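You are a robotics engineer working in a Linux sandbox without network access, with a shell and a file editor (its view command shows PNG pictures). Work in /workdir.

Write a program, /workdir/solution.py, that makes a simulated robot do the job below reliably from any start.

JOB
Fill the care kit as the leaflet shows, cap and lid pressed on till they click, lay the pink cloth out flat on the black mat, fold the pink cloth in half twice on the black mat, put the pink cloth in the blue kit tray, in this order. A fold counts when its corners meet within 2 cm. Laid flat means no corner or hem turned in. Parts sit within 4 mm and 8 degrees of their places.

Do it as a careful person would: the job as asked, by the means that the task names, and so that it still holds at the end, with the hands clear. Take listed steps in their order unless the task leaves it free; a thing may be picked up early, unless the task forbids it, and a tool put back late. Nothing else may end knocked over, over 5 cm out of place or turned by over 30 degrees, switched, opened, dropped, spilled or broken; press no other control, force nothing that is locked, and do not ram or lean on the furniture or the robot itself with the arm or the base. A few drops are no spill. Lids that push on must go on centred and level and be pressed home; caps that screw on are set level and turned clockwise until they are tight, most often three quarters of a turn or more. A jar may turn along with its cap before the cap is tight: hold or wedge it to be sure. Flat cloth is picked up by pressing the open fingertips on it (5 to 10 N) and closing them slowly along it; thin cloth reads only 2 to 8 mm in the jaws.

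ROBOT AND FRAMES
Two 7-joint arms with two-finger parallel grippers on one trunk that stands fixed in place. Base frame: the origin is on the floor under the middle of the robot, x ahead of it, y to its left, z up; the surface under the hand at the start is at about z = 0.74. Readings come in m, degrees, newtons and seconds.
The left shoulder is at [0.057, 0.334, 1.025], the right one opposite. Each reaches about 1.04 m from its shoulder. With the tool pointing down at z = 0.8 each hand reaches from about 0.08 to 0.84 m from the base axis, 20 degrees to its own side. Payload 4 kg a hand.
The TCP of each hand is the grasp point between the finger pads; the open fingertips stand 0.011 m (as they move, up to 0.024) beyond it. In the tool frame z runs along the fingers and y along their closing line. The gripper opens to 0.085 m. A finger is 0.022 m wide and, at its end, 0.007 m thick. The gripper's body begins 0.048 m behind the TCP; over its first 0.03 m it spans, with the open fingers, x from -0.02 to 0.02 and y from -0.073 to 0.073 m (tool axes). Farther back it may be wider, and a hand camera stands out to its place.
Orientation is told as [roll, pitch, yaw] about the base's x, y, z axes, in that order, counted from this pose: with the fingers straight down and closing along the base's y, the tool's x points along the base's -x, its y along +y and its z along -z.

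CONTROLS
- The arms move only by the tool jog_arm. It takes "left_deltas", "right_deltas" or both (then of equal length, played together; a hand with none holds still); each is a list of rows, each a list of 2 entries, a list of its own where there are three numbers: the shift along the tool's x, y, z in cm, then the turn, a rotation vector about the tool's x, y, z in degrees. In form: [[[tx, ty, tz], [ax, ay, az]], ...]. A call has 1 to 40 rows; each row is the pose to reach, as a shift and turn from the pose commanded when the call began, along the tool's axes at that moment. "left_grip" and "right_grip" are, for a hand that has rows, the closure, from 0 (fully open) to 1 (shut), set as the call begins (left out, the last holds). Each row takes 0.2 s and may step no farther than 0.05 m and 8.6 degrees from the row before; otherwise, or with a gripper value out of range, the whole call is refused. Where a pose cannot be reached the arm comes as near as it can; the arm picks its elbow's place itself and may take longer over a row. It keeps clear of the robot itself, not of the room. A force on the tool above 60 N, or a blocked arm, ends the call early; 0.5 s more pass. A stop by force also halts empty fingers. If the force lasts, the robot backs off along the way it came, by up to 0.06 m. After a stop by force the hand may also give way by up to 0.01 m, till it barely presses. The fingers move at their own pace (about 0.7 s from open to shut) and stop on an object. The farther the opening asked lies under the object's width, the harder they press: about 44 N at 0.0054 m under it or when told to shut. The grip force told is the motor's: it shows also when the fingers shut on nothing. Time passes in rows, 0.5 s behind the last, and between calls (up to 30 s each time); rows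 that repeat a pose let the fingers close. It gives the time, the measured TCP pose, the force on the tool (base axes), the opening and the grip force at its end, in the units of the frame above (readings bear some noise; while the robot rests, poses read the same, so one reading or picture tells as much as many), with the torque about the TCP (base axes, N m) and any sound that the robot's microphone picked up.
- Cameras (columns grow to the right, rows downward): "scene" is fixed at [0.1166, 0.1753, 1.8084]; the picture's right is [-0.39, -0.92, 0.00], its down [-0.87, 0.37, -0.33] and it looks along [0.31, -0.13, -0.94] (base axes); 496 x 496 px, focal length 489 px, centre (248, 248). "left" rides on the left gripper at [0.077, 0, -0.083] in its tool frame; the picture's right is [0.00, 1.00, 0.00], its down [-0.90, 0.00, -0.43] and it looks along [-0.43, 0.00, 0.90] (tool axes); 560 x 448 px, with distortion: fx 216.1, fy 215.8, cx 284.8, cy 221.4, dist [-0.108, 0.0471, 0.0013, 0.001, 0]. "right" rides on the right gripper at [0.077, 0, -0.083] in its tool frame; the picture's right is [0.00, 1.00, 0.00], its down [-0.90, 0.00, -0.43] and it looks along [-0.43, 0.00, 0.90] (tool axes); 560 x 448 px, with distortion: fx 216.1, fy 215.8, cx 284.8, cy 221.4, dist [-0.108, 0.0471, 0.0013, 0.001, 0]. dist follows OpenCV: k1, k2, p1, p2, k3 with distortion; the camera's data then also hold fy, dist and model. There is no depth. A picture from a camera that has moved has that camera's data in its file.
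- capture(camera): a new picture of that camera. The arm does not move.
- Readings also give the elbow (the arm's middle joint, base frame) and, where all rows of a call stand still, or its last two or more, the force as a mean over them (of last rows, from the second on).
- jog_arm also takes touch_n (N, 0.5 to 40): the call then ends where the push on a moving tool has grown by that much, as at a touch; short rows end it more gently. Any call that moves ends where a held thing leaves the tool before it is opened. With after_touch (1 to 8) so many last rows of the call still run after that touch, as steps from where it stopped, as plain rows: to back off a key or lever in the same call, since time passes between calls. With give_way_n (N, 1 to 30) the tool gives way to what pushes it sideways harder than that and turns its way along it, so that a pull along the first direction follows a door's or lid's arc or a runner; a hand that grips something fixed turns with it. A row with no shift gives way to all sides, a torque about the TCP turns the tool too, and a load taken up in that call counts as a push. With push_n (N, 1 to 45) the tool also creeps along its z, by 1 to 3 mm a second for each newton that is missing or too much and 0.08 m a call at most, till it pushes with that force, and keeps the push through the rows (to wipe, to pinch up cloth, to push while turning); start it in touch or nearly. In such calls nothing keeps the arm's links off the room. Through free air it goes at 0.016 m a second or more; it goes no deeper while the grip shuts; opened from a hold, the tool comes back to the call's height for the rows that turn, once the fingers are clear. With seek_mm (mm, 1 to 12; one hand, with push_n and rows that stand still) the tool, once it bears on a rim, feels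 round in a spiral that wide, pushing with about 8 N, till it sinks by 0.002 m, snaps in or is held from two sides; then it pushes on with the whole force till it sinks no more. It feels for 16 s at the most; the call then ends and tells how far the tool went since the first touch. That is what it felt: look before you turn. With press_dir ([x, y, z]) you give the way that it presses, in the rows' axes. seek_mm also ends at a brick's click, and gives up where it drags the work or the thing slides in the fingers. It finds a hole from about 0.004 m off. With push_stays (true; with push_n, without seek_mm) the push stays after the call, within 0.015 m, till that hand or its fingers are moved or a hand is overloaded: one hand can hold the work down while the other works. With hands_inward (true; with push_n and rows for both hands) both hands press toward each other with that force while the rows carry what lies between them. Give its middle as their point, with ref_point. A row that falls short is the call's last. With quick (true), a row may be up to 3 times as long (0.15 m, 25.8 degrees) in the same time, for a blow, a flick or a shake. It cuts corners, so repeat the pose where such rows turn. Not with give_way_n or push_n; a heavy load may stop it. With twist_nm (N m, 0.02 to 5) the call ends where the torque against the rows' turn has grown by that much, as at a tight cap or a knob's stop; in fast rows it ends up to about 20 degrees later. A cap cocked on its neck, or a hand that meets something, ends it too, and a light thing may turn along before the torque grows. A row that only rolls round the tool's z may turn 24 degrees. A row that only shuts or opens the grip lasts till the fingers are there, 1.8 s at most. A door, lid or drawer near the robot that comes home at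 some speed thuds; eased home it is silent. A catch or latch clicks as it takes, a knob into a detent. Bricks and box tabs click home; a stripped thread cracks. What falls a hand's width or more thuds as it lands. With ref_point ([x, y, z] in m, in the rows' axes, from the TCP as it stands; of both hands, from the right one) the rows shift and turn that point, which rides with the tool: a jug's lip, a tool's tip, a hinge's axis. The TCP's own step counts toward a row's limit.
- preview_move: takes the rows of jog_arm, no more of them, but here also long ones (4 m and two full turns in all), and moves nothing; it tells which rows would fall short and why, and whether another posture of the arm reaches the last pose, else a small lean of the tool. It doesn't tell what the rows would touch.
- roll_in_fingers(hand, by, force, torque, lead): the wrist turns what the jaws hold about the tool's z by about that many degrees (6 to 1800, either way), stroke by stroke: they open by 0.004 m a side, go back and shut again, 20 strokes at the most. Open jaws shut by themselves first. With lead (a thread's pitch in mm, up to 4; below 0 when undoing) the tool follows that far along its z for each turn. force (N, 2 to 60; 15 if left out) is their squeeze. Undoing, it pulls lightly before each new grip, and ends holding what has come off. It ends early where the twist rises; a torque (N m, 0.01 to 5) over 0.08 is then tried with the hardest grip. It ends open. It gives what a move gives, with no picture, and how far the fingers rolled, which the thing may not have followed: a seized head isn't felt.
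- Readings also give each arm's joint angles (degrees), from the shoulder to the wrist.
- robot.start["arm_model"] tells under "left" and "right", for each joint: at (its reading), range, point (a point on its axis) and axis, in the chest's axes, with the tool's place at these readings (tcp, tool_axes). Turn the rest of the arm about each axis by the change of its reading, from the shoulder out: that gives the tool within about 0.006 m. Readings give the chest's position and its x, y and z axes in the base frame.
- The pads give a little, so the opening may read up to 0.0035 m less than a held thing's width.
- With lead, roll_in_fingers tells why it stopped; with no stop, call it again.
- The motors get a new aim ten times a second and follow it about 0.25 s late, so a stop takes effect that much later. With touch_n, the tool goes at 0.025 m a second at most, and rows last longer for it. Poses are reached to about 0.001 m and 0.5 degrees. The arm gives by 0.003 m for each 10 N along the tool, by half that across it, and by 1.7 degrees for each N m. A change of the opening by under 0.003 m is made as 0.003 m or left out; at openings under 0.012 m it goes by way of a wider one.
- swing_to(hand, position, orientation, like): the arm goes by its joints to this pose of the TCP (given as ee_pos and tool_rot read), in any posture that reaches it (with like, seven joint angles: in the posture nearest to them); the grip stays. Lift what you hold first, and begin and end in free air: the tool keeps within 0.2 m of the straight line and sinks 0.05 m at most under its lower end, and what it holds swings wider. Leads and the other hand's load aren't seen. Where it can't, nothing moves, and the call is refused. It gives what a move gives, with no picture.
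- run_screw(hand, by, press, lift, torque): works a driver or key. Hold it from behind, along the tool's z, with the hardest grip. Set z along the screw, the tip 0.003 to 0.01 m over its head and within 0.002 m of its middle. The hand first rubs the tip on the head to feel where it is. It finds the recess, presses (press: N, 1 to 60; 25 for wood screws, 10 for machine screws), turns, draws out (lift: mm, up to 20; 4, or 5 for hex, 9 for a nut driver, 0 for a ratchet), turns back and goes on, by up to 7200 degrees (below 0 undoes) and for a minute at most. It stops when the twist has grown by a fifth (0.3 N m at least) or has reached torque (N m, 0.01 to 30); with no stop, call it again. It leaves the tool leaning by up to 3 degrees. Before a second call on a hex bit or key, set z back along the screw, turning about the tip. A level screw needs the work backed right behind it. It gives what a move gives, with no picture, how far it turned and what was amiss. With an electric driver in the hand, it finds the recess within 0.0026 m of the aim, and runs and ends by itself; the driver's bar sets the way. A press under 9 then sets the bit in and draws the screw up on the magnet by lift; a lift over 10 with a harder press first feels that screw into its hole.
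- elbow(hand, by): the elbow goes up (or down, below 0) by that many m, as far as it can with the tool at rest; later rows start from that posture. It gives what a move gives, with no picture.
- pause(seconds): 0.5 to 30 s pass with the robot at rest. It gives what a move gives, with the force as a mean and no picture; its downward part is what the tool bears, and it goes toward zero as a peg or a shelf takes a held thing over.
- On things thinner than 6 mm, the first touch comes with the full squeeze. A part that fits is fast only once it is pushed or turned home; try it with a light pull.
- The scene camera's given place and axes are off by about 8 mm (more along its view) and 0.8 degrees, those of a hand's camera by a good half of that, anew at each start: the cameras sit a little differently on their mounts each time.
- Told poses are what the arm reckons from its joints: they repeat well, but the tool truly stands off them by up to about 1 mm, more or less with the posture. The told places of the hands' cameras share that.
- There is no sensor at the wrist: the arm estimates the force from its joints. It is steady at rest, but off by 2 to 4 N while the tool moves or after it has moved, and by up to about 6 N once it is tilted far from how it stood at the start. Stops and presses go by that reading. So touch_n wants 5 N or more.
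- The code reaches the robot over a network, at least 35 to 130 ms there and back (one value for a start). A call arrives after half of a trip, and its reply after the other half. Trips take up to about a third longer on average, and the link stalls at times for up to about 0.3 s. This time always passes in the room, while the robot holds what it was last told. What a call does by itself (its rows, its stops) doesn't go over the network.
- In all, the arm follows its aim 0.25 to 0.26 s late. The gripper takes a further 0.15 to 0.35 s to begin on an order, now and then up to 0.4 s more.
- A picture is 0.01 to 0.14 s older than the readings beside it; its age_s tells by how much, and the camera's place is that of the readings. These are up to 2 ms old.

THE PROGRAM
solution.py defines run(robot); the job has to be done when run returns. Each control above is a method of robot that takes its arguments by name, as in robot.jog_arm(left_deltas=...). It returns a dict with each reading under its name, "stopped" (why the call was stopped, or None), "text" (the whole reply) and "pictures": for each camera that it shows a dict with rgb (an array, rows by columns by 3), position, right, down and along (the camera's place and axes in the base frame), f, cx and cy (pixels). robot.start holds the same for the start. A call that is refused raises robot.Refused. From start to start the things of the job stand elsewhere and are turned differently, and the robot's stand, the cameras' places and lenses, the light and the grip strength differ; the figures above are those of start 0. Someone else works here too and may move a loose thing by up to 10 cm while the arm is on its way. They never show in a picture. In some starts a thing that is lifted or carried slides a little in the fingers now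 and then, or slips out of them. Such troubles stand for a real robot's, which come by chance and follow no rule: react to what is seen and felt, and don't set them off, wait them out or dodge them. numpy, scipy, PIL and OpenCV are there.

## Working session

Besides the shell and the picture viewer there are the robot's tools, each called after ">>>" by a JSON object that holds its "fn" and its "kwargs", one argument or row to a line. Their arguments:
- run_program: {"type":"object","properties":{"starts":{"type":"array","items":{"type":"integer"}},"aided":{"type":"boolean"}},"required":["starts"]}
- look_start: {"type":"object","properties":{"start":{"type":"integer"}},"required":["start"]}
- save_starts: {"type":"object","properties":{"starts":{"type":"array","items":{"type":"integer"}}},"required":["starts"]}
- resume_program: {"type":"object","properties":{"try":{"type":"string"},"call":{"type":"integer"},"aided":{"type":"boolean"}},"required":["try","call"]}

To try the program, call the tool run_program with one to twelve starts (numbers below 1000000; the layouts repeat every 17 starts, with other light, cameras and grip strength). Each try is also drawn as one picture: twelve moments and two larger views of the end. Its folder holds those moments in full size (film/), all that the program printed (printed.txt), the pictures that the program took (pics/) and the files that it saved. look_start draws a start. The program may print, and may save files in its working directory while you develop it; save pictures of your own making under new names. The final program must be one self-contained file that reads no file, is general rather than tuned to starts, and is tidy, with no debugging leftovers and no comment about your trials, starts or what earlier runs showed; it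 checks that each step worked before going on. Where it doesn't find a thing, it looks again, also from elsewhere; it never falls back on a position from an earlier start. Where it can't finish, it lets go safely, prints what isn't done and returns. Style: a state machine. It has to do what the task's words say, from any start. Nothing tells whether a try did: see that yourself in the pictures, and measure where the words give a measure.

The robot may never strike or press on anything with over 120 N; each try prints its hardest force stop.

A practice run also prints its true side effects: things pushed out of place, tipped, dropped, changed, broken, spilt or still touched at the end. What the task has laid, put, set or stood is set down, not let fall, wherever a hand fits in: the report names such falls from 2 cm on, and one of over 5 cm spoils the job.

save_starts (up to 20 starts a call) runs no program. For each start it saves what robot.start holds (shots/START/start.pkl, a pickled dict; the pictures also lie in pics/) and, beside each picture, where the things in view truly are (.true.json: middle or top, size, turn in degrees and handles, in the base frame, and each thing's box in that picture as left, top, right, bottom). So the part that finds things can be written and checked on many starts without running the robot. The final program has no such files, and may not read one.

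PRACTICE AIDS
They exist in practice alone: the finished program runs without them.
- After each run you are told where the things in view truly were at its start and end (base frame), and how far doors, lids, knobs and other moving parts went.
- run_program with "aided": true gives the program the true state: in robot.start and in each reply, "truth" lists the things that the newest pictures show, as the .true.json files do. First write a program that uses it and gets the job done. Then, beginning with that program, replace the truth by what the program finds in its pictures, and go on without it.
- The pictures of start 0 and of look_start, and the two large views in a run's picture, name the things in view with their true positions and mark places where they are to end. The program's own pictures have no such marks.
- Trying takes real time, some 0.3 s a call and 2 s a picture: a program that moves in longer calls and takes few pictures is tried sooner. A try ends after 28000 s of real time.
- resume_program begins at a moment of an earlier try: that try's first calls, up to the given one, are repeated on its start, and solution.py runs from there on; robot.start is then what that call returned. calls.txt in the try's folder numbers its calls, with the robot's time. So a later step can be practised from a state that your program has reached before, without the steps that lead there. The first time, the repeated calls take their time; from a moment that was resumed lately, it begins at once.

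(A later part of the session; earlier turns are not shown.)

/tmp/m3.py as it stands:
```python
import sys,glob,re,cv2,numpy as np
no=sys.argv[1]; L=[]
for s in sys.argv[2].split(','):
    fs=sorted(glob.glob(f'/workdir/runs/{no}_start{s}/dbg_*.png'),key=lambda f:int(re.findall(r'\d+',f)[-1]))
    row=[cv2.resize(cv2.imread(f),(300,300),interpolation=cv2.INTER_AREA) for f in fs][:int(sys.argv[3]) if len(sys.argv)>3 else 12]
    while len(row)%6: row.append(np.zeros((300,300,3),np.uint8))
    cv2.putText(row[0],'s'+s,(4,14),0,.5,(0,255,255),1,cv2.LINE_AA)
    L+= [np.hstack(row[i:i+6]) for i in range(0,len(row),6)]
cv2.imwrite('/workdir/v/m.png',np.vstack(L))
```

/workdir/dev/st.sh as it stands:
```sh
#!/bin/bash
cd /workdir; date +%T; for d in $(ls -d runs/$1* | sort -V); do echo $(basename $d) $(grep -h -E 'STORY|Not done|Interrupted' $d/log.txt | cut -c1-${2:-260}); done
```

>>> {"fn": "run_program", "kwargs": {
  "starts": [163,165,166,167,169,171,172,173,175,176,177,178],
  "aided": true
}}

```text
start 163: the program ran to its end; ended at 342 s after 178 calls; force stops 0; side effects: none; picture: runs/097_start163/film.png
truly, at the start (base frame, m): blue mist bottle middle [0.547, -0.444, 0.784], turned 53.0 degrees; red dust blower middle [0.597, -0.54, 0.784], turned 103.0 degrees; silver polish tin middle [0.37, -0.381, 0.755], turned 77.0 degrees; brown dropper bottle middle [0.44, -0.344, 0.774], turned -90.0 degrees; green swab tube middle [0.519, -0.361, 0.773], turned 179.0 degrees; yellow port brush middle [0.394, -0.519, 0.77], turned -75.0 degrees; orange pump cap middle [0.426, -0.392, 0.754], turned 166.0 degrees; purple tin lid middle [0.459, -0.462, 0.745], turned 105.0 degrees; pink cloth middle [0.722, 0.238, 0.76], its own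 corners [[0.793, 0.149, 0.759], [0.749, 0.243, 0.742], [0.746, 0.331, 0.741], [0.647, 0.175, 0.741]], 27% lying open; black mat top [0.482, 0.13, 0.74], turned -90.0 degrees; kit case top [0.522, -0.21, 0.744], turned -90.0 degrees; blue kit tray middle [0.475, -0.21, 0.752], turned -90.0 degrees; care kit leaflet middle [0.782, -0.197, 0.873], turned -85.0 degrees; pocketed middle frame middle [0.497, -0.625, 0.756], turned -90.0 degrees
truly, at the end (base frame, m): blue mist bottle middle [0.547, -0.444, 0.784], turned 53.0 degrees; red dust blower middle [0.597, -0.54, 0.784], turned 103.0 degrees; silver polish tin middle [0.37, -0.381, 0.755], turned 77.0 degrees; brown dropper bottle middle [0.44, -0.344, 0.774], turned -90.0 degrees; green swab tube middle [0.519, -0.361, 0.773], turned 179.0 degrees; yellow port brush middle [0.394, -0.519, 0.77], turned -75.0 degrees; orange pump cap middle [0.426, -0.392, 0.754], turned 166.0 degrees; purple tin lid middle [0.459, -0.462, 0.745], turned 105.0 degrees; pink cloth middle [0.508, -0.191, 0.747], its own corners [[0.449, -0.114, 0.745], [0.452, -0.113, 0.745], [0.452, -0.113, 0.748], [0.448, -0.115, 0.745]], 27% lying open; black mat top [0.482, 0.13, 0.74], turned -90.0 degrees; kit case top [0.522, -0.21, 0.744], turned -90.0 degrees; blue kit tray middle [0.475, -0.21, 0.752], turned -90.0 degrees; care kit leaflet middle [0.782, -0.197, 0.873], turned -85.0 degrees

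start 165: the program ran to its end; ended at 348 s after 169 calls; force stops 0; side effects: none; picture: runs/097_start165/film.png
truly, at the start (base frame, m): blue mist bottle middle [0.566, -0.272, 0.784], turned -126.0 degrees; red dust blower middle [0.46, -0.328, 0.784], turned 35.0 degrees; silver polish tin middle [0.444, -0.408, 0.755], turned 92.0 degrees; brown dropper bottle middle [0.299, -0.151, 0.774], turned -7.0 degrees; green swab tube middle [0.317, -0.41, 0.773], turned -74.0 degrees; yellow port brush middle [0.734, -0.315, 0.77], turned -111.0 degrees; orange pump cap middle [0.662, -0.205, 0.754], turned -152.0 degrees; purple tin lid middle [0.599, -0.349, 0.745], turned -19.0 degrees; pink cloth middle [0.851, 0.3, 0.76], its own corners [[0.894, 0.207, 0.777], [0.865, 0.294, 0.741], [0.86, 0.417, 0.741], [0.784, 0.211, 0.741]], 31% lying open; black mat top [0.482, 0.23, 0.74], turned -90.0 degrees; kit case top [0.522, -0.11, 0.744], turned -90.0 degrees; blue kit tray middle [0.475, -0.11, 0.752], turned -90.0 degrees
truly, at the end (base frame, m): blue mist bottle middle [0.566, -0.272, 0.784], turned -126.0 degrees; red dust blower middle [0.46, -0.328, 0.784], turned 35.0 degrees; silver polish tin middle [0.444, -0.408, 0.755], turned 92.0 degrees; brown dropper bottle middle [0.299, -0.151, 0.774], turned -7.0 degrees; green swab tube middle [0.317, -0.41, 0.773], turned -74.0 degrees; yellow port brush middle [0.734, -0.315, 0.77], turned -111.0 degrees; orange pump cap middle [0.662, -0.205, 0.754], turned -152.0 degrees; purple tin lid middle [0.599, -0.349, 0.745], turned -19.0 degrees; pink cloth middle [0.51, -0.092, 0.747], its own corners [[0.455, -0.013, 0.745], [0.454, -0.013, 0.745], [0.454, -0.013, 0.748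], [0.454, -0.017, 0.745]], 27% lying open; black mat top [0.482, 0.23, 0.74], turned -90.0 degrees; kit case top [0.522, -0.11, 0.744], turned -90.0 degrees; blue kit tray middle [0.475, -0.11, 0.752], turned -90.0 degrees; care kit leaflet middle [0.809, -0.058, 0.873], turned -93.0 degrees

start 166: the program ran to its end; ended at 299 s after 145 calls; force stops 0; side effects: none; picture: runs/097_start166/film.png
truly, at the start (base frame, m): blue mist bottle middle [0.414, -0.303, 0.784], turned -168.0 degrees; red dust blower middle [0.722, -0.327, 0.784], turned 10.0 degrees; silver polish tin middle [0.465, -0.237, 0.755], turned -38.0 degrees; brown dropper bottle middle [0.58, -0.281, 0.774], turned -66.0 degrees; green swab tube middle [0.382, -0.113, 0.773], turned -156.0 degrees; yellow port brush middle [0.647, -0.263, 0.77], turned -47.0 degrees; orange pump cap middle [0.575, -0.377, 0.754], turned -152.0 degrees; purple tin lid middle [0.489, -0.345, 0.745], turned 131.0 degrees; pink cloth middle [0.9, 0.337, 0.762], its own corners [[0.965, 0.258, 0.758], [0.909, 0.336, 0.74], [0.902, 0.441, 0.758], [0.836, 0.232, 0.741]], 30% lying open; black mat top [0.582, 0.28, 0.74], turned -90.0 degrees; kit case top [0.622, -0.06, 0.744], turned -90.0 degrees; blue kit tray middle [0.575, -0.06, 0.752], turned -90.0 degrees; pocketed middle frame middle [0.597, -0.475, 0.756], turned -90.0 degrees; wide parts rest middle [0.597, -0.525, 0.746], turned -90.0 degrees
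truly, at the end (base frame, m): blue mist bottle middle [0.414, -0.303, 0.784], turned -168.0 degrees; red dust blower middle [0.722, -0.327, 0.784], turned 10.0 degrees; silver polish tin middle [0.465, -0.237, 0.755], turned -38.0 degrees; brown dropper bottle middle [0.58, -0.281, 0.774], turned -66.0 degrees; green swab tube middle [0.382, -0.113, 0.773], turned -156.0 degrees; yellow port brush middle [0.647, -0.263, 0.77], turned -47.0 degrees; orange pump cap middle [0.575, -0.377, 0.754], turned -152.0 degrees; purple tin lid middle [0.489, -0.345, 0.745], turned 131.0 degrees; pink cloth middle [0.575, 0.211, 0.744], its own corners [[0.522, 0.28, 0.741], [0.497, 0.284, 0.741], [0.5, 0.284, 0.742], [0.522, 0.279, 0.741]], 27% lying open; black mat top [0.582, 0.28, 0.74], turned -90.0 degrees; kit case top [0.622, -0.06, 0.744], turned -90.0 degrees; pocketed middle frame middle [0.597, -0.475, 0.756], turned -90.0 degrees; wide parts rest middle [0.597, -0.525, 0.746], turned -90.0 degrees; copper backed screen middle [0.597, -0.575, 0.754], turned -90.0 degrees; black loudspeaker middle [0.555, -0.661, 0.756], turned -90.0 degrees

start 167: the program ran to its end; ended at 272 s after 134 calls; force stops 0; side effects: none; picture: runs/097_start167/film.png
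truly, at the start (base frame, m): blue mist bottle middle [0.682, -0.325, 0.784], turned 4.0 degrees; red dust blower middle [0.571, -0.319, 0.784], turned 42.0 degrees; silver polish tin middle [0.614, -0.424, 0.755], turned -5.0 degrees; brown dropper bottle middle [0.572, -0.49, 0.774], turned 89.0 degrees; green swab tube middle [0.541, -0.399, 0.773], turned 40.0 degrees; yellow port brush middle [0.475, -0.515, 0.77], turned 105.0 degrees; orange pump cap middle [0.438, -0.439, 0.754], turned 153.0 degrees; purple tin lid middle [0.426, -0.372, 0.745], turned 134.0 degrees; pink cloth middle [0.916, 0.277, 0.759], its own corners [[0.993, 0.191, 0.764], [0.948, 0.277, 0.741], [0.926, 0.433, 0.762], [0.872, 0.24, 0.741]], 34% lying open; black mat top [0.582, 0.18, 0.74], turned -90.0 degrees; kit case top [0.622, -0.16, 0.744], turned -90.0 degrees; blue kit tray middle [0.575, -0.16, 0.752], turned -90.0 degrees; pocketed middle frame middle [0.597, -0.575, 0.756], turned -90.0 degrees
truly, at the end (base frame, m): blue mist bottle middle [0.682, -0.325, 0.784], turned 4.0 degrees; red dust blower middle [0.571, -0.319, 0.784], turned 42.0 degrees; silver polish tin middle [0.614, -0.424, 0.755], turned -5.0 degrees; brown dropper bottle middle [0.572, -0.49, 0.774], turned 89.0 degrees; green swab tube middle [0.541, -0.399, 0.773], turned 40.0 degrees; yellow port brush middle [0.475, -0.515, 0.77], turned 105.0 degrees; orange pump cap middle [0.438, -0.439, 0.754], turned 153.0 degrees; purple tin lid middle [0.426, -0.372, 0.745], turned 134.0 degrees; pink cloth middle [0.572, 0.144, 0.741], its own corners [[0.435, -0.002, 0.753], [0.427, 0.288, 0.741], [0.716, 0.295, 0.742], [0.689, 0.034, 0.757]], 98% lying open; black mat top [0.582, 0.18, 0.74],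 turned -90.0 degrees; kit case top [0.622, -0.16, 0.744], turned -90.0 degrees; pocketed middle frame middle [0.597, -0.575, 0.756], turned -90.0 degrees; blue kit tray middle [0.575, -0.16, 0.752], turned -90.0 degrees; wide parts rest middle [0.597, -0.625, 0.746], turned -90.0 degrees; copper backed screen middle [0.597, -0.675, 0.754], turned -90.0 degrees

start 169: the program ran to its end; ended at 378 s after 188 calls; force stops 0; side effects: none; picture: runs/097_start169/film.png
truly, at the start (base frame, m): blue mist bottle middle [0.272, -0.573, 0.784], turned 11.0 degrees; red dust blower middle [0.515, -0.448, 0.784], turned 177.0 degrees; silver polish tin middle [0.275, -0.458, 0.755], turned -63.0 degrees; brown dropper bottle middle [0.399, -0.407, 0.774], turned 155.0 degrees; green swab tube middle [0.582, -0.399, 0.773], turned -68.0 degrees; yellow port brush middle [0.44, -0.506, 0.77], turned -65.0 degrees; orange pump cap middle [0.391, -0.458, 0.754], turned -70.0 degrees; purple tin lid middle [0.362, -0.528, 0.745], turned 7.0 degrees; pink cloth middle [0.716, 0.1, 0.761], its own corners [[0.788, 0.025, 0.748], [0.738, 0.111, 0.743], [0.696, 0.21, 0.741], [0.672, 0.021, 0.742]], 29% lying open; black mat top [0.432, 0.08, 0.74], turned -90.0 degrees; kit case top [0.472, -0.26, 0.744], turned -90.0 degrees; blue kit tray middle [0.425, -0.26, 0.752], turned -90.0 degrees; pocketed middle frame middle [0.447, -0.675, 0.756], turned -90.0 degrees; wide parts rest middle [0.447, -0.725, 0.746], turned -90.0 degrees; copper backed screen middle [0.447, -0.775, 0.754], turned -90.0 degrees
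truly, at the end (base frame, m): blue mist bottle middle [0.272, -0.573, 0.784], turned 11.0 degrees; red dust blower middle [0.515, -0.448, 0.784], turned 177.0 degrees; silver polish tin middle [0.275, -0.458, 0.755], turned -63.0 degrees; brown dropper bottle middle [0.399, -0.407, 0.774], turned 155.0 degrees; green swab tube middle [0.582, -0.399, 0.773], turned -68.0 degrees; yellow port brush middle [0.44, -0.506, 0.77], turned -65.0 degrees; orange pump cap middle [0.391, -0.458, 0.754], turned -70.0 degrees; purple tin lid middle [0.362, -0.528, 0.745], turned 7.0 degrees; pink cloth middle [0.48, -0.268, 0.748], its own corners [[0.424, -0.192, 0.745], [0.413, -0.192, 0.745], [0.413, -0.191, 0.746], [0.424, -0.197, 0.745]], 26% lying open; black mat top [0.432, 0.08, 0.74], turned -90.0 degrees; kit case top [0.472, -0.26, 0.744], turned -90.0 degrees; blue kit tray middle [0.425, -0.26, 0.752], turned -90.0 degrees; care kit leaflet middle [0.731, -0.249, 0.873], turned -84.0 degrees; pocketed middle frame middle [0.447, -0.675, 0.756], turned -90.0 degrees; wide parts rest middle [0.447, -0.725, 0.746], turned -90.0 degrees

start 171: the program ran to its end; ended at 409 s after 184 calls; force stops 1, the hardest at 77 N; side effects: none; picture: runs/097_start171/film.png
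truly, at the start (base frame, m): blue mist bottle middle [0.64, -0.586, 0.784], turned -158.0 degrees; red dust blower middle [0.722, -0.47, 0.784], turned 14.0 degrees; silver polish tin middle [0.545, -0.452, 0.755], turned -79.0 degrees; brown dropper bottle middle [0.488, -0.604, 0.774], turned -97.0 degrees; green swab tube middle [0.77, -0.336, 0.773], turned 16.0 degrees; yellow port brush middle [0.413, -0.551, 0.77], turned 40.0 degrees; orange pump cap middle [0.761, -0.394, 0.754], turned -22.0 degrees; purple tin lid middle [0.464, -0.476, 0.745], turned 54.0 degrees; pink cloth middle [0.831, 0.167, 0.76], its own corners [[0.852, 0.05, 0.764], [0.859, 0.173, 0.743], [0.851, 0.292, 0.741], [0.747, 0.095, 0.741]], 32% lying open; black mat top [0.582, 0.08, 0.74], turned -90.0 degrees; kit case top [0.622, -0.26, 0.744], turned -90.0 degrees; blue kit tray middle [0.575, -0.26, 0.752], turned -90.0 degrees; pocketed middle frame middle [0.597, -0.675, 0.756], turned -90.0 degrees; wide parts rest middle [0.597, -0.725, 0.746], turned -90.0 degrees; copper backed screen middle [0.597, -0.775, 0.754], turned -90.0 degrees
truly, at the end (base frame, m): blue mist bottle middle [0.64, -0.586, 0.784], turned -158.0 degrees; red dust blower middle [0.722, -0.47, 0.784], turned 14.0 degrees; silver polish tin middle [0.545, -0.452, 0.755], turned -79.0 degrees; brown dropper bottle middle [0.488, -0.604, 0.774], turned -97.0 degrees; green swab tube middle [0.77, -0.336, 0.773], turned 16.0 degrees; yellow port brush middle [0.413, -0.551, 0.77], turned 40.0 degrees; orange pump cap middle [0.761, -0.394, 0.754], turned -22.0 degrees; purple tin lid middle [0.464, -0.476, 0.745], turned 54.0 degrees; pink cloth middle [0.542, -0.061, 0.75], its own corners [[0.563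, -0.129, 0.742], [0.52, 0.022, 0.741], [0.525, 0.051, 0.741], [0.563, -0.131, 0.741]], 27% lying open; black mat top [0.582, 0.08, 0.74], turned -90.0 degrees; kit case top [0.622, -0.26, 0.744], turned -90.0 degrees; blue kit tray middle [0.575, -0.26, 0.752], turned -90.0 degrees

start 172: the program ran to its end; ended at 369 s after 168 calls; force stops 0; side effects: none; picture: runs/097_start172/film.png
truly, at the start (base frame, m): blue mist bottle middle [0.28, -0.267, 0.784], turned -163.0 degrees; red dust blower middle [0.71, -0.289, 0.784], turned 144.0 degrees; silver polish tin middle [0.548, -0.338, 0.755], turned -1.0 degrees; brown dropper bottle middle [0.396, -0.37, 0.774], turned 179.0 degrees; green swab tube middle [0.798, -0.334, 0.773], turned 42.0 degrees; yellow port brush middle [0.572, -0.26, 0.77], turned -81.0 degrees; orange pump cap middle [0.325, -0.25, 0.754], turned 180.0 degrees; purple tin lid middle [0.44, -0.256, 0.745], turned -171.0 degrees; pink cloth middle [0.828, 0.313, 0.758], its own corners [[0.852, 0.198, 0.759], [0.85, 0.307, 0.741], [0.872, 0.452, 0.741], [0.739, 0.273, 0.741]], 33% lying open; black mat top [0.482, 0.23, 0.74], turned -90.0 degrees; kit case top [0.522, -0.11, 0.744], turned -90.0 degrees; blue kit tray middle [0.475, -0.11, 0.752], turned -90.0 degrees; care kit leaflet middle [0.796, -0.019, 0.873], turned -93.0 degrees; pocketed middle frame middle [0.497, -0.525, 0.756], turned -90.0 degrees
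truly, at the end (base frame, m): blue mist bottle middle [0.28, -0.267, 0.784], turned -163.0 degrees; red dust blower middle [0.71, -0.289, 0.784], turned 144.0 degrees; silver polish tin middle [0.548, -0.338, 0.755], turned -1.0 degrees; brown dropper bottle middle [0.396, -0.37, 0.774], turned 179.0 degrees; green swab tube middle [0.798, -0.334, 0.773], turned 42.0 degrees; yellow port brush middle [0.572, -0.26, 0.77], turned -81.0 degrees; orange pump cap middle [0.325, -0.25, 0.754], turned 180.0 degrees; purple tin lid middle [0.44, -0.256, 0.745], turned -171.0 degrees; pink cloth middle [0.516, -0.121, 0.747], its own corners [[0.447, -0.049, 0.745], [0.447, -0.047, 0.746], [0.447, -0.049, 0.747], [0.447, -0.059, 0.745]], 26% lying open; black mat top [0.482, 0.23, 0.74], turned -90.0 degrees; kit case top [0.522, -0.11, 0.744], turned -90.0 degrees; blue kit tray middle [0.475, -0.11, 0.752], turned -90.0 degrees; pocketed middle frame middle [0.497, -0.525, 0.756], turned -90.0 degrees; wide parts rest middle [0.497, -0.575, 0.746], turned -90.0 degrees; copper backed screen middle [0.497, -0.625, 0.754], turned -90.0 degrees; care kit leaflet middle [0.796, -0.019, 0.873], turned -93.0 degrees

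start 173: the program ran to its end; ended at 348 s after 165 calls; force stops 0; side effects: none; picture: runs/097_start173/film.png
truly, at the start (base frame, m): blue mist bottle middle [0.835, -0.209, 0.784], turned 68.0 degrees; red dust blower middle [0.511, -0.242, 0.784], turned 96.0 degrees; silver polish tin middle [0.466, -0.376, 0.755], turned 104.0 degrees; brown dropper bottle middle [0.673, -0.3, 0.774], turned -28.0 degrees; green swab tube middle [0.729, -0.399, 0.773], turned 77.0 degrees; yellow port brush middle [0.748, -0.28, 0.77], turned -160.0 degrees; orange pump cap middle [0.724, -0.223, 0.754], turned -98.0 degrees; purple tin lid middle [0.425, -0.245, 0.745], turned 171.0 degrees; pink cloth middle [0.874, 0.356, 0.759], its own corners [[0.922, 0.249, 0.772], [0.9, 0.357, 0.741], [0.894, 0.495, 0.741], [0.794, 0.321, 0.741]], 32% lying open; black mat top [0.582, 0.28, 0.74], turned -90.0 degrees; kit case top [0.622, -0.06, 0.744], turned -90.0 degrees; black loudspeaker middle [0.555, -0.661, 0.756], turned -90.0 degrees; copper backed screen middle [0.597, -0.575, 0.754], turned -90.0 degrees; wide parts rest middle [0.597, -0.525, 0.746], turned -90.0 degrees; pocketed middle frame middle [0.597, -0.475, 0.756], turned -90.0 degrees; blue kit tray middle [0.575, -0.06, 0.752], turned -90.0 degrees
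truly, at the end (base frame, m): blue mist bottle middle [0.835, -0.209, 0.784], turned 68.0 degrees; red dust blower middle [0.511, -0.242, 0.784], turned 96.0 degrees; silver polish tin middle [0.466, -0.376, 0.755], turned 104.0 degrees; brown dropper bottle middle [0.673, -0.3, 0.774], turned -28.0 degrees; green swab tube middle [0.729, -0.399, 0.773], turned 77.0 degrees; yellow port brush middle [0.748, -0.28, 0.77], turned -160.0 degrees; orange pump cap middle [0.724, -0.223, 0.754], turned -98.0 degrees; purple tin lid middle [0.425, -0.245, 0.745], turned 171.0 degrees; pink cloth middle [0.575, 0.216, 0.744], its own corners [[0.508, 0.283, 0.741], [0.5, 0.286, 0.742], [0.5, 0.283, 0.743], [0.512, 0.276, 0.741]], 26% lying open; black mat top [0.582, 0.28, 0.74], turned -90.0 degrees; kit case top [0.622, -0.06, 0.744], turned -90.0 degrees; blue kit tray middle [0.575, -0.06, 0.752], turned -90.0 degrees; care kit leaflet middle [0.925, 0.064, 0.873], turned -85.0 degrees; pocketed middle frame middle [0.597, -0.475, 0.756], turned -90.0 degrees; wide parts rest middle [0.597, -0.525, 0.746], turned -90.0 degrees; copper backed screen middle [0.597, -0.575, 0.754], turned -90.0 degrees

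start 175: the program ran to its end; ended at 276 s after 137 calls; force stops 0; side effects: none; picture: runs/097_start175/film.png
truly, at the start (base frame, m): blue mist bottle middle [0.727, -0.454, 0.784], turned -19.0 degrees; red dust blower middle [0.468, -0.354, 0.784], turned -44.0 degrees; silver polish tin middle [0.542, -0.328, 0.755], turned -11.0 degrees; brown dropper bottle middle [0.399, -0.375, 0.774], turned -124.0 degrees; green swab tube middle [0.391, -0.247, 0.773], turned 63.0 degrees; yellow port brush middle [0.618, -0.354, 0.77], turned 141.0 degrees; orange pump cap middle [0.694, -0.357, 0.754], turned 152.0 degrees; purple tin lid middle [0.505, -0.423, 0.745], turned -92.0 degrees; pink cloth middle [0.906, 0.298, 0.762], its own corners [[0.977, 0.191, 0.763], [0.917, 0.277, 0.741], [0.922, 0.397, 0.746], [0.844, 0.214, 0.741]], 29% lying open; black mat top [0.582, 0.18, 0.74], turned -90.0 degrees; kit case top [0.622, -0.16, 0.744], turned -90.0 degrees; blue kit tray middle [0.575, -0.16, 0.752], turned -90.0 degrees
truly, at the end (base frame, m): blue mist bottle middle [0.727, -0.454, 0.784], turned -19.0 degrees; red dust blower middle [0.468, -0.354, 0.784], turned -44.0 degrees; silver polish tin middle [0.542, -0.328, 0.755], turned -11.0 degrees; brown dropper bottle middle [0.399, -0.375, 0.774], turned -124.0 degrees; green swab tube middle [0.391, -0.247, 0.773], turned 63.0 degrees; yellow port brush middle [0.618, -0.354, 0.77], turned 141.0 degrees; orange pump cap middle [0.694, -0.357, 0.754], turned 152.0 degrees; purple tin lid middle [0.505, -0.423, 0.745], turned -92.0 degrees; pink cloth middle [0.568, 0.292, 0.741], its own corners [[0.711, 0.144, 0.741], [0.719, 0.441, 0.744], [0.42, 0.441, 0.741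], [0.418, 0.144, 0.741]], 100% lying open; black mat top [0.582, 0.18, 0.74], turned -90.0 degrees; kit case top [0.622, -0.16, 0.744], turned -90.0 degrees; pocketed middle frame middle [0.597, -0.575, 0.756], turned -90.0 degrees; blue kit tray middle [0.575, -0.16, 0.752], turned -90.0 degrees; wide parts rest middle [0.597, -0.625, 0.746], turned -90.0 degrees; copper backed screen middle [0.597, -0.675, 0.754], turned -90.0 degrees

start 176: the program ran to its end; ended at 304 s after 142 calls; force stops 0; side effects: none; picture: runs/097_start176/film.png
truly, at the start (base frame, m): blue mist bottle middle [0.586, -0.287, 0.784], turned 28.0 degrees; red dust blower middle [0.652, -0.44, 0.784], turned -96.0 degrees; silver polish tin middle [0.735, -0.428, 0.755], turned 74.0 degrees; brown dropper bottle middle [0.643, -0.256, 0.774], turned -45.0 degrees; green swab tube middle [0.421, -0.387, 0.773], turned 37.0 degrees; yellow port brush middle [0.515, -0.356, 0.77], turned 163.0 degrees; orange pump cap middle [0.465, -0.431, 0.754], turned -83.0 degrees; purple tin lid middle [0.457, -0.255, 0.745], turned 7.0 degrees; pink cloth middle [0.96, 0.333, 0.761], its own corners [[1.028, 0.234, 0.753], [0.98, 0.332, 0.74], [0.984, 0.478, 0.742], [0.868, 0.281, 0.741]], 32% lying open; black mat top [0.582, 0.23, 0.74], turned -90.0 degrees; kit case top [0.622, -0.11, 0.744], turned -90.0 degrees; blue kit tray middle [0.575, -0.11, 0.752], turned -90.0 degrees; pocketed middle frame middle [0.597, -0.525, 0.756], turned -90.0 degrees; care kit leaflet middle [0.884, -0.18, 0.873], turned -93.0 degrees
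truly, at the end (base frame, m): blue mist bottle middle [0.586, -0.287, 0.784], turned 28.0 degrees; red dust blower middle [0.652, -0.44, 0.784], turned -96.0 degrees; silver polish tin middle [0.735, -0.428, 0.755], turned 74.0 degrees; brown dropper bottle middle [0.643, -0.256, 0.774], turned -45.0 degrees; green swab tube middle [0.421, -0.387, 0.773], turned 37.0 degrees; yellow port brush middle [0.515, -0.356, 0.77], turned 163.0 degrees; orange pump cap middle [0.465, -0.431, 0.754], turned -83.0 degrees; purple tin lid middle [0.457, -0.255, 0.745], turned 7.0 degrees; pink cloth middle [0.614, -0.097, 0.748], its own corners [[0.561, -0.021, 0.745], [0.549, -0.018, 0.745], [0.55, -0.017, 0.747], [0.562, -0.023, 0.745]], 27% lying open; black mat top [0.582, 0.23, 0.74], turned -90.0 degrees; kit case top [0.622, -0.11, 0.744], turned -90.0 degrees; blue kit tray middle [0.575, -0.11, 0.752], turned -90.0 degrees; care kit leaflet middle [0.884, -0.18, 0.873], turned -93.0 degrees; pocketed middle frame middle [0.597, -0.525, 0.756], turned -90.0 degrees

start 177: the program ran to its end; ended at 309 s after 150 calls; force stops 0; side effects: none; picture: runs/097_start177/film.png
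truly, at the start (base frame, m): blue mist bottle middle [0.324, -0.234, 0.784], turned 68.0 degrees; red dust blower middle [0.413, -0.37, 0.784], turned -85.0 degrees; silver polish tin middle [0.631, -0.389, 0.755], turned -41.0 degrees; brown dropper bottle middle [0.426, -0.211, 0.774], turned -167.0 degrees; green swab tube middle [0.523, -0.308, 0.773], turned 111.0 degrees; yellow port brush middle [0.483, -0.362, 0.77], turned 118.0 degrees; orange pump cap middle [0.473, -0.301, 0.754], turned 45.0 degrees; purple tin lid middle [0.547, -0.244, 0.745], turned 81.0 degrees; pink cloth middle [0.862, 0.345, 0.761], its own corners [[0.897, 0.233, 0.752], [0.886, 0.343, 0.741], [0.912, 0.476, 0.741], [0.768, 0.304, 0.741]], 31% lying open; black mat top [0.482, 0.28, 0.74], turned -90.0 degrees; kit case top [0.522, -0.06, 0.744], turned -90.0 degrees; blue kit tray middle [0.475, -0.06, 0.752], turned -90.0 degrees; care kit leaflet middle [0.788, -0.079, 0.873], turned -89.0 degrees; pocketed middle frame middle [0.497, -0.475, 0.756], turned -90.0 degrees
truly, at the end (base frame, m): blue mist bottle middle [0.324, -0.234, 0.784], turned 68.0 degrees; red dust blower middle [0.413, -0.37, 0.784], turned -85.0 degrees; silver polish tin middle [0.631, -0.389, 0.755], turned -41.0 degrees; brown dropper bottle middle [0.426, -0.211, 0.774], turned -167.0 degrees; green swab tube middle [0.523, -0.308, 0.773], turned 111.0 degrees; yellow port brush middle [0.483, -0.362, 0.77], turned 118.0 degrees; orange pump cap middle [0.473, -0.301, 0.754], turned 45.0 degrees; purple tin lid middle [0.547, -0.244, 0.745], turned 81.0 degrees; pink cloth middle [0.509, -0.044, 0.747], its own corners [[0.461, 0.037, 0.745], [0.454, 0.037, 0.745], [0.454, 0.037, 0.747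], [0.457, 0.034, 0.744]], 26% lying open; black mat top [0.482, 0.28, 0.74], turned -90.0 degrees; kit case top [0.522, -0.06, 0.744], turned -90.0 degrees; blue kit tray middle [0.475, -0.06, 0.752], turned -90.0 degrees; care kit leaflet middle [0.788, -0.079, 0.873], turned -89.0 degrees

start 178: the program ran to its end; ended at 319 s after 148 calls; force stops 0; side effects: none; picture: runs/097_start178/film.png
truly, at the start (base frame, m): blue mist bottle middle [0.402, -0.414, 0.784], turned -170.0 degrees; red dust blower middle [0.828, -0.475, 0.784], turned -179.0 degrees; silver polish tin middle [0.51, -0.429, 0.755], turned 70.0 degrees; brown dropper bottle middle [0.594, -0.489, 0.774], turned 94.0 degrees; green swab tube middle [0.481, -0.512, 0.773], turned 101.0 degrees; yellow port brush middle [0.425, -0.539, 0.77], turned 131.0 degrees; orange pump cap middle [0.721, -0.572, 0.754], turned -76.0 degrees; purple tin lid middle [0.676, -0.473, 0.745], turned -156.0 degrees; pink cloth middle [0.903, 0.204, 0.759], its own corners [[0.99, 0.128, 0.76], [0.929, 0.21, 0.743], [0.917, 0.307, 0.762], [0.836, 0.125, 0.741]], 28% lying open; black mat top [0.582, 0.08, 0.74], turned -90.0 degrees; kit case top [0.622, -0.26, 0.744], turned -90.0 degrees; blue kit tray middle [0.575, -0.26, 0.752], turned -90.0 degrees; pocketed middle frame middle [0.597, -0.675, 0.756], turned -90.0 degrees
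truly, at the end (base frame, m): blue mist bottle middle [0.402, -0.414, 0.784], turned -170.0 degrees; red dust blower middle [0.828, -0.475, 0.784], turned -179.0 degrees; silver polish tin middle [0.51, -0.429, 0.755], turned 70.0 degrees; brown dropper bottle middle [0.594, -0.489, 0.774], turned 94.0 degrees; green swab tube middle [0.481, -0.512, 0.773], turned 101.0 degrees; yellow port brush middle [0.425, -0.539, 0.77], turned 131.0 degrees; orange pump cap middle [0.721, -0.572, 0.754], turned -76.0 degrees; purple tin lid middle [0.676, -0.473, 0.745], turned -156.0 degrees; pink cloth middle [0.613, -0.248, 0.746], its own corners [[0.56, -0.164, 0.745], [0.561, -0.163, 0.746], [0.559, -0.165, 0.747], [0.558, -0.171, 0.745]], 27% lying open; black mat top [0.582, 0.08, 0.74], turned -90.0 degrees; kit case top [0.622, -0.26, 0.744], turned -90.0 degrees; blue kit tray middle [0.575, -0.26, 0.752], turned -90.0 degrees; care kit leaflet middle [0.93, -0.197, 0.873], turned -84.0 degrees; pocketed middle frame middle [0.597, -0.675, 0.756], turned -90.0 degrees
```

```bash
cd /workdir && dev/st.sh 097 460; for s in 171 166 173; do echo == $s; grep -E 'STATE|stop|is_rect' runs/097_start$s/log.txt | grep -v 'stops so far: 1, the hardest at 77 N$' | tail -9 | cut -c1-330; done; for s in 163 165 169 172 176 177 178; do grep -A8 'STATE check_stowed' runs/097_start$s/log.txt | grep cloth_shape | cut -c1-170; done; awk '/STATE stow/{f=1} f' runs/097_start163/log.txt | grep '  #' | head -12 | cut -c1-150; grep -h 'STATE begin' runs/091_start*/log.txt | grep -v 't=0'
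```

```text
15:56:47
097_start163 STORY 26 D 79 S S 95 S S 95 I 98 Q 99 P2.5/2.5 J2.5/2.5 50 T-B[-2,4][0,3] h-0 h-2 h0 P5.9/2.8 R3.1 J2.0/3.9 25 all13 [5,4][-1,-7][4,3] F3.9 J3.6 25 all9 [3,3][0,-5][3,2] STROKE all9[4,3][0,-5][3,2] STROKE all5[3,1][-1,-1][3,1]
097_start165 STORY 28 D 72 S 90 S 94 S 95 S 95 I 98 C 95 S 96 Q 98 P2.3/2.3 J2.3/2.3 49 T-B[-1,1][0,0] h-0 h-0 P2.0/2.6 R2.6 J2.0/3.3 24 all14 [0,2][-1,-12][0,1] F4.0 J3.6 25 all10 [-1,0][-1,-10][-1,-1] STROKE all9[0,0][-1,-9][-1,-1] STROKE all5[-1,0][-1,-4][-1,0]
097_start166 Interrupted: the hand fell short STORY 30 D 58 D 79 S 85 S 97 S 98 S 97 I 97 Q 98 P2.4/2.1 J2.4/2.1 49 T-B[-2,3][-5,0] h-0 h-5 h-1 P2.1/3.3 R3.3 J2.1/3.3 25 all25 [-25,4][0,-1][-22,4] REJECTED
097_start167 Not done: CAP STORY 34 D 71 S 96 S 94 S 96 I 97 S 97 C 97 I 97 S 97 C 97 I 97 S 97 P2.6/1.9 FLIP J2.6/1.9
097_start169 STORY 28 D 53 D S 54 D 80 S 92 S 92 S 99 C 98 C 100 C 100 C 100 P2.4/2.4 J2.4/2.4 51 T-B[-1,-3][0,0] h-3 h-2 h0 P5.2/2.8 R2.4 J2.0/3.6 26 all22 [-19,5][-3,-9][-21,3] F2.8 J2.8 25 all13 [-11,0][0,-5][-11,1]
097_start171 Interrupted: the hand fell short Interrupted: stopped in row 12 (left hand): the force on the tool passed its limit at 77 N (the readings are from after the stop); the commanded pose is now the measured one Interrupted: stopped in row 8 (left hand): the held thing left the tool; the commanded pose is now the measured one Not done: CAP STORY 29 D 76 S 89 S 89 S 95 S 97 P2.0/2.3 J2.0/2.3 49 T-B[-4,-3][1,-6] h-1 h-2 h0 P1.6/1.6 R1.6 J38.3/38.3 43 T-B[-2,-6][2,0] P2.3/2.0 UNF J2.3/2.0 77 T-B[-232,-4][-237,26] S 97 S 98 P2.3/2.0
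097_start172 STORY 32 D 75 S 90 S 89 S 95 S 96 S 95 I 98 P2.4/2.4 J2.4/2.4 49 T-B[-1,-4][2,-2] h-0 h-0 P5.6/2.4 R4.0 J1.6/2.4 25 all19 [-4,5][-2,-14][-6,3] F1.9 J1.9 23 all17 [-3,2][-1,-15][-5,-2] F2.9 J2.4 25 all12 [0,2][0,-10][0,0]
097_start173 Not done: CAP STORY 31 D 57 D 58 D 70 S 82 S 81 S 85 S 90 S 98 C 96 S 99 C 99 Q 100 P2.3/2.3 J2.3/2.3 50 T-B[-2,3][2,8] h-3 h-3 h-0 P2.0/3.3 R4.3 J2.0/4.3
097_start175 Not done: CAP STORY 29 D 75 S 82 S 95 S 95 S 95 I 89 S S S S S
097_start176 STORY 32 D 80 S 96 S 96 S 97 P2.3/2.3 J2.3/2.3 49 T-B[-3,1][-1,-6] h-1 h-1 P1.6/4.0 R4.4 J1.6/4.8 26 all16 [-13,5][1,-2][-6,5] F4.0 J3.6 25 all14 [-13,1][1,-2][-11,2] STROKE all13[-13,1][0,-2][-11,3] STROKE all14[-12,3][1,-2][-11,4]
097_start177 STORY 31 D 75 S C 96 S 97 P2.0/2.4 J2.0/2.4 49 T-B[-2,0][-1,-4] h2 h-2 h0 P1.7/3.7 R4.1 J2.0/4.8 25 all10 [-6,3][-4,-7][-3,2] F4.4 J4.1 25 all7 [-7,0][-3,-6][-6,-1] STROKE all7[-7,1][-4,-5][-7,0] STROKE all7[-7,0][-4,-3][-7,0]
097_start178 STORY 26 D 71 S 94 S 98 C P2.4/1.9 J2.4/1.9 50 T-B[-2,-1][0,-2] h-2 h-0 P7.2/3.6 R4.1 J2.4/4.1 24 all13 [1,4][0,-9][0,2] F3.6 J3.1 25 all8 [0,1][0,-7][-1,-1] STROKE all8[1,1][-1,-7][-1,-1] STROKE all9[1,1][-2,-7][-1,-1]
== 171
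STATE fold_once t=347.5 wall=1235
STATE recover t=378.8 wall=1314
  #175 t=383.2 {} l [623.0, 158.5, 765.7] [0.7, 0.9, 89.4] F=[-1.6, 0.3, 1.3] w=2.3/4.3 r [622.1, -105.1, 846.4] [-0.1, -0.2, -90.3] F=[0.7, -0.1, -1.1] w=2.0/40.3 stops so far: 1, the hardest at 77 N stopped in row 12 (left hand): the force on the tool passed its limit at 77 N (the readings are from after the stop); the command
Interrupted: stopped in row 12 (left hand): the force on the tool passed its limit at 77 N (the readings are from after the stop); the commanded pose is now the measured one
STATE recover t=383.2 wall=1335
  #177 t=386.3 {} r [523.5, -101.4, 986.5] [0.1, -0.1, -90.2] F=[0.3, 0.2, -1.8] w=2.0/40.5 stops so far: 1, the hardest at 77 N stopped in row 8 (left hand): the held thing left the tool; the commanded pose is now the measured one
Interrupted: stopped in row 8 (left hand): the held thing left the tool; the commanded pose is now the measured one
STATE recover t=386.3 wall=1355
STATE inspect t=408.8 wall=1409
== 166
STATE fold_once t=172.9 wall=432
STATE inspect t=216.4 wall=601
    is_rectangle (True, [149, 298], 1.01)
STATE fold_twice t=220.2 wall=608
STATE recover t=284.2 wall=1026
STATE inspect t=296.4 wall=1044
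    is_rectangle (np.False_, [154, 168], 1.06)
    is_rectangle (np.False_, [154, 168], 0.52)
    is_rectangle (np.False_, [154, 168], 0.56)
== 173
STATE inspect t=211.6 wall=552
STATE square_up t=214.0 wall=557
STATE inspect t=222.4 wall=581
STATE square_up t=225.0 wall=588
STATE fold_once t=225.0 wall=588
STATE inspect t=276.1 wall=781
    is_rectangle (True, [151, 304], 1.03)
STATE fold_twice t=279.9 wall=789
STATE inspect t=347.7 wall=1159
    cloth_shape (0.0222, [([-33, -423], 90, 0.7), ([115, -418], 96, 1.0), ([118, -275], 89, 2.7), ([-33, -270], 88, 2.6)])
    cloth_shape (0.0219, [([-32, -425], 89, 4.2), ([115, -417], 101, 2.0), ([116, -277], 96, 0.6), ([-31, -273], 90, 0.9)])
    cloth_shape (0.0226, [([-28, -421], 92, 0.8), ([113, -428], 100, 1.3), ([123, -280], 119, 5.4), ([-20, -271], 95, 1.7)])
    cloth_shape (0.0203, [([-70, -143], 93, 0.4), ([69, -137], 96, 0.6), ([69, -1], 103, 1.8), ([-74, -2], 96, 1.2)])
    cloth_shape (0.022, [([-32, -431], 88, 1.6), ([111, -429], 91, 0.7), ([112, -277], 91, 0.8), ([-35, -278], 92, 0.3)])
    cloth_shape (0.0218, [([-25, -433], 89, 1.6), ([96, -427], 134, 6.7), ([113, -413], 130, 6.8), ([124, -307], 152, 12.5), ([106, -276], 129, 7.7), ([-32, -281], 92, 0.
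    cloth_shape (0.022, [([-29, -424], 90, 0.2), ([99, -425], 118, 4.7), ([118, -274], 97, 5.6), ([-31, -273], 92, 0.2)])
    cloth_shape (0.0223, [([-28, -428], 95, 5.7), ([121, -428], 89, 1.9), ([120, -280], 95, 0.5), ([-28, -278], 87, 0.7)])
  #154 t=299.1 {} l [501.2, 350.7, 1050.4] [-0.2, 20.0, 179.9] F=[1.0, -1.1, 1.1] w=85.1/0.1 
  #155 t=301.2 {} r [416.9, -209.9, 1092.9] [0.0, 11.8, 179.9] F=[0.4, -0.5, -0.3] w=29.7/0.0 
  #156 capture right
  #157 t=304.1 {'right_grip': 0.58} r [482.5, -14.1, 834.0] [-0.2, 0.0, 179.4] F=[-0.1, 0.2, 0.2] w=36.4/0.0 
  #158 capture right
  #159 t=306.0 {} r [482.3, -20.0, 784.6] [-14.8, 0.1, 179.2] F=[1.5, -0.8, -0.8] w=36.4/0.1 
  #160 t=307.2 {'right_grip': 0.58} r [482.2, -19.9, 769.5] [-14.8, 0.1, 179.2] F=[-0.9, 0.3, 1.2] w=36.4/0.0 
  #161 t=308.3 {'right_grip': 0.68} r [482.6, -15.6, 768.6] [-14.8, 0.1, 179.2] F=[-0.4, -0.2, 1.4] w=26.3/0.1 
  #162 t=309.5 {'right_grip': 0.79} r [482.0, -11.7, 767.8] [-15.2, 0.2, 179.2] F=[0.6, -1.3, 1.7] w=17.6/0.0 
  #163 t=310.6 {'right_grip': 0.86} r [482.2, -8.1, 767.3] [-15.2, 0.2, 179.2] F=[1.3, -0.4, 1.9] w=11.5/0.5 
  #164 t=311.8 {'right_grip': 1.0} r [482.9, -4.0, 768.6] [-14.9, 0.1, 179.2] F=[0.1, 1.4, 3.8] w=3.9/8.3 
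  #165 t=317.7 {} r [521.7, -273.7, 775.5] [0.0, -0.1, 180.0] F=[-0.2, -0.8, 0.8] w=3.6/7.5 
STATE begin t=225.7 wall=458
STATE begin t=265.3 wall=561
STATE begin t=237.6 wall=517
STATE begin t=236.9 wall=485
STATE begin t=249.8 wall=552
STATE begin t=239.6 wall=485
STATE begin t=243.7 wall=475
STATE begin t=246.3 wall=535
STATE begin t=239.8 wall=473
STATE begin t=247.8 wall=519
STATE begin t=238.1 wall=486
STATE begin t=235.0 wall=498
```

```bash
cd /workdir && grep -A62 'STATE fold_once t=347.5' runs/097_start171/log.txt | grep -E '  #|STATE|Interr' | tail -9 | cut -c1-420; echo; grep -B8 'STATE recover' runs/097_start166/log.txt | grep '  #' | cut -c1-330; echo; awk '/STATE iron/{f=1} f' runs/097_start175/log.txt | grep -E 'STATE|cloth_shape|slide|is_flat|capture' | cut -c1-200 | head -50; python3 /tmp/m3.py 097 175,167 16; python3 - <<'E'
import glob,cv2,numpy as np
fs=sorted(glob.glob('/workdir/runs/097_start175/shot_*.png'))[-6:]
m=cv2.imread('/workdir/v/m.png'); cv2.imwrite('/workdir/v/m.png',np.vstack([m,np.hstack([cv2.resize(cv2.imread(f),(300,240)) for f in fs])]))
E
```

```text
Interrupted: stopped in row 8 (left hand): the held thing left the tool; the commanded pose is now the measured one
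STATE recover t=386.3 wall=1355
  #178 t=387.5 {} r [481.1, -101.2, 986.5] [-0.1, -0.1, -90.2] F=[0.6, 0.5, 0.0] w=2.0/40.9 stops so far: 1, the hardest at 77 N
  #179 t=390.6 {} r [631.7, -100.6, 778.8] [0.0, -0.1, -90.1] F=[0.6, 1.0, 4.9] w=2.0/41.0 stops so far: 1, the hardest at 77 N
  #180 t=392.4 {'left_grip': 0.53, 'right_grip': 0.53} l [622.8, 159.3, 763.7] [0.4, 0.8, 89.4] F=[-0.8, -0.9, 0.7] w=40.0/0.1 r [632.0, -100.3, 778.4] [-0.1, -0.1, -90.2] F=[1.7, 0.7, 0.2] w=40.0/0.0 stops so far: 1, the hardest at 77 N
  #181 t=394.1 {} l [622.6, 159.6, 900.3] [0.3, 0.8, 89.4] F=[0.2, -0.7, -1.1] w=40.0/0.1 stops so far: 1, the hardest at 77 N
  #182 t=395.7 {} r [631.8, -101.6, 898.1] [0.0, 0.0, -90.2] F=[0.7, 1.0, 0.6] w=40.0/0.1 stops so far: 1, the hardest at 77 N
  #183 t=404.6 {'hand': 'right'} r [399.8, -399.7, 1050.4] [0.2, 19.8, -160.0] F=[0.6, 0.6, -0.5] w=40.0/0.0 stops so far: 1, the hardest at 77 N
  #184 t=408.8 {'hand': 'left'} l [499.5, 350.0, 1050.5] [-0.1, 20.0, 180.0] F=[2.6, -0.4, -0.2] w=40.0/0.1 stops so far: 1, the hardest at 77 N

  #136 t=279.6 {} l [642.3, 155.7, 825.3] [0.1, 0.1, 179.2] F=[-1.1, -0.6, -0.1] w=30.0/0.2 r [509.1, 155.3, 827.9] [-0.2, -28.1, -0.9] F=[-1.4, 0.4, -0.7] w=30.3/0.0 
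  #137 t=283.4 {} r [489.0, 128.1, 889.6] [0.0, -28.1, -0.8] F=[-1.6, 0.3, -1.1] w=30.3/0.1 right hand out of reach, approached as far as the arm can: row 3 (row 3: the arm would meet the other arm; short by 0.033 m and 0.0 degrees)
  #138 t=284.2 {} r [489.4, 128.1, 889.8] [0.0, -28.1, -0.9] F=[-1.3, 1.4, -1.6] w=30.3/0.1 right hand out of reach, approached as far as the arm can: row 1 (row 1: the arm would meet the other arm; short by 0.023 m and 7.0 degrees)

STATE iron t=135.5 wall=359
    slide [([129, -71, 1], [-19.0, 6.0, 0.0]), ([149, -86, 3], [-19.0, 18.0, 0.0])]
STATE inspect t=145.6 wall=390
  #69 capture left
    cloth_shape (0.0789, [([-83, -168], 92, 1.0), ([199, -86], 98, 3.1), ([158, 162], 91, 0.1), ([-132, 122], 86, 1.2)])
    is_flat (False, 44, np.float64(7.5))
STATE smooth t=148.5 wall=397
    slide [([-120, 113, 0], [0.0, 0.0, 0.0]), ([-156, 151, 0], [0.0, 0.0, 0.0]), ([-192, 189, 0], [0.0, 0.0, 0.0])]
STATE inspect t=158.6 wall=433
  #75 capture left
    cloth_shape None
  #77 capture left
    cloth_shape None
  #79 capture left
    cloth_shape None
  #81 capture left
    cloth_shape None
  #83 capture left
    cloth_shape None
  #85 capture left
    cloth_shape None
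    is_flat (False, 26, np.float64(9.0))
STATE smooth t=178.2 wall=478
    slide [([-147, -88, 0], [-35.0, 0.0, 0.0]), ([-205, -102, 0], [-35.0, 0.0, 0.0])]
STATE inspect t=187.2 wall=504
  #91 capture left
    cloth_shape None
  #93 capture left
    cloth_shape None
  #95 capture left
    cloth_shape None
  #97 capture left
    cloth_shape None
  #99 capture left
    cloth_shape None
  #101 capture left
    cloth_shape None
    is_flat (np.False_, 31, np.float64(0.5))
STATE smooth t=207.0 wall=547
    slide [([73, 177, 0], [6.0, 0.0, 0.0]), ([91, 250, 4], [6.0, 9.0, 18.0])]
STATE inspect t=216.7 wall=572
  #107 capture left
    cloth_shape None
  #109 capture left
    cloth_shape None
  #111 capture left
    cloth_shape None
  #113 capture left
    cloth_shape None
  #115 capture left
```

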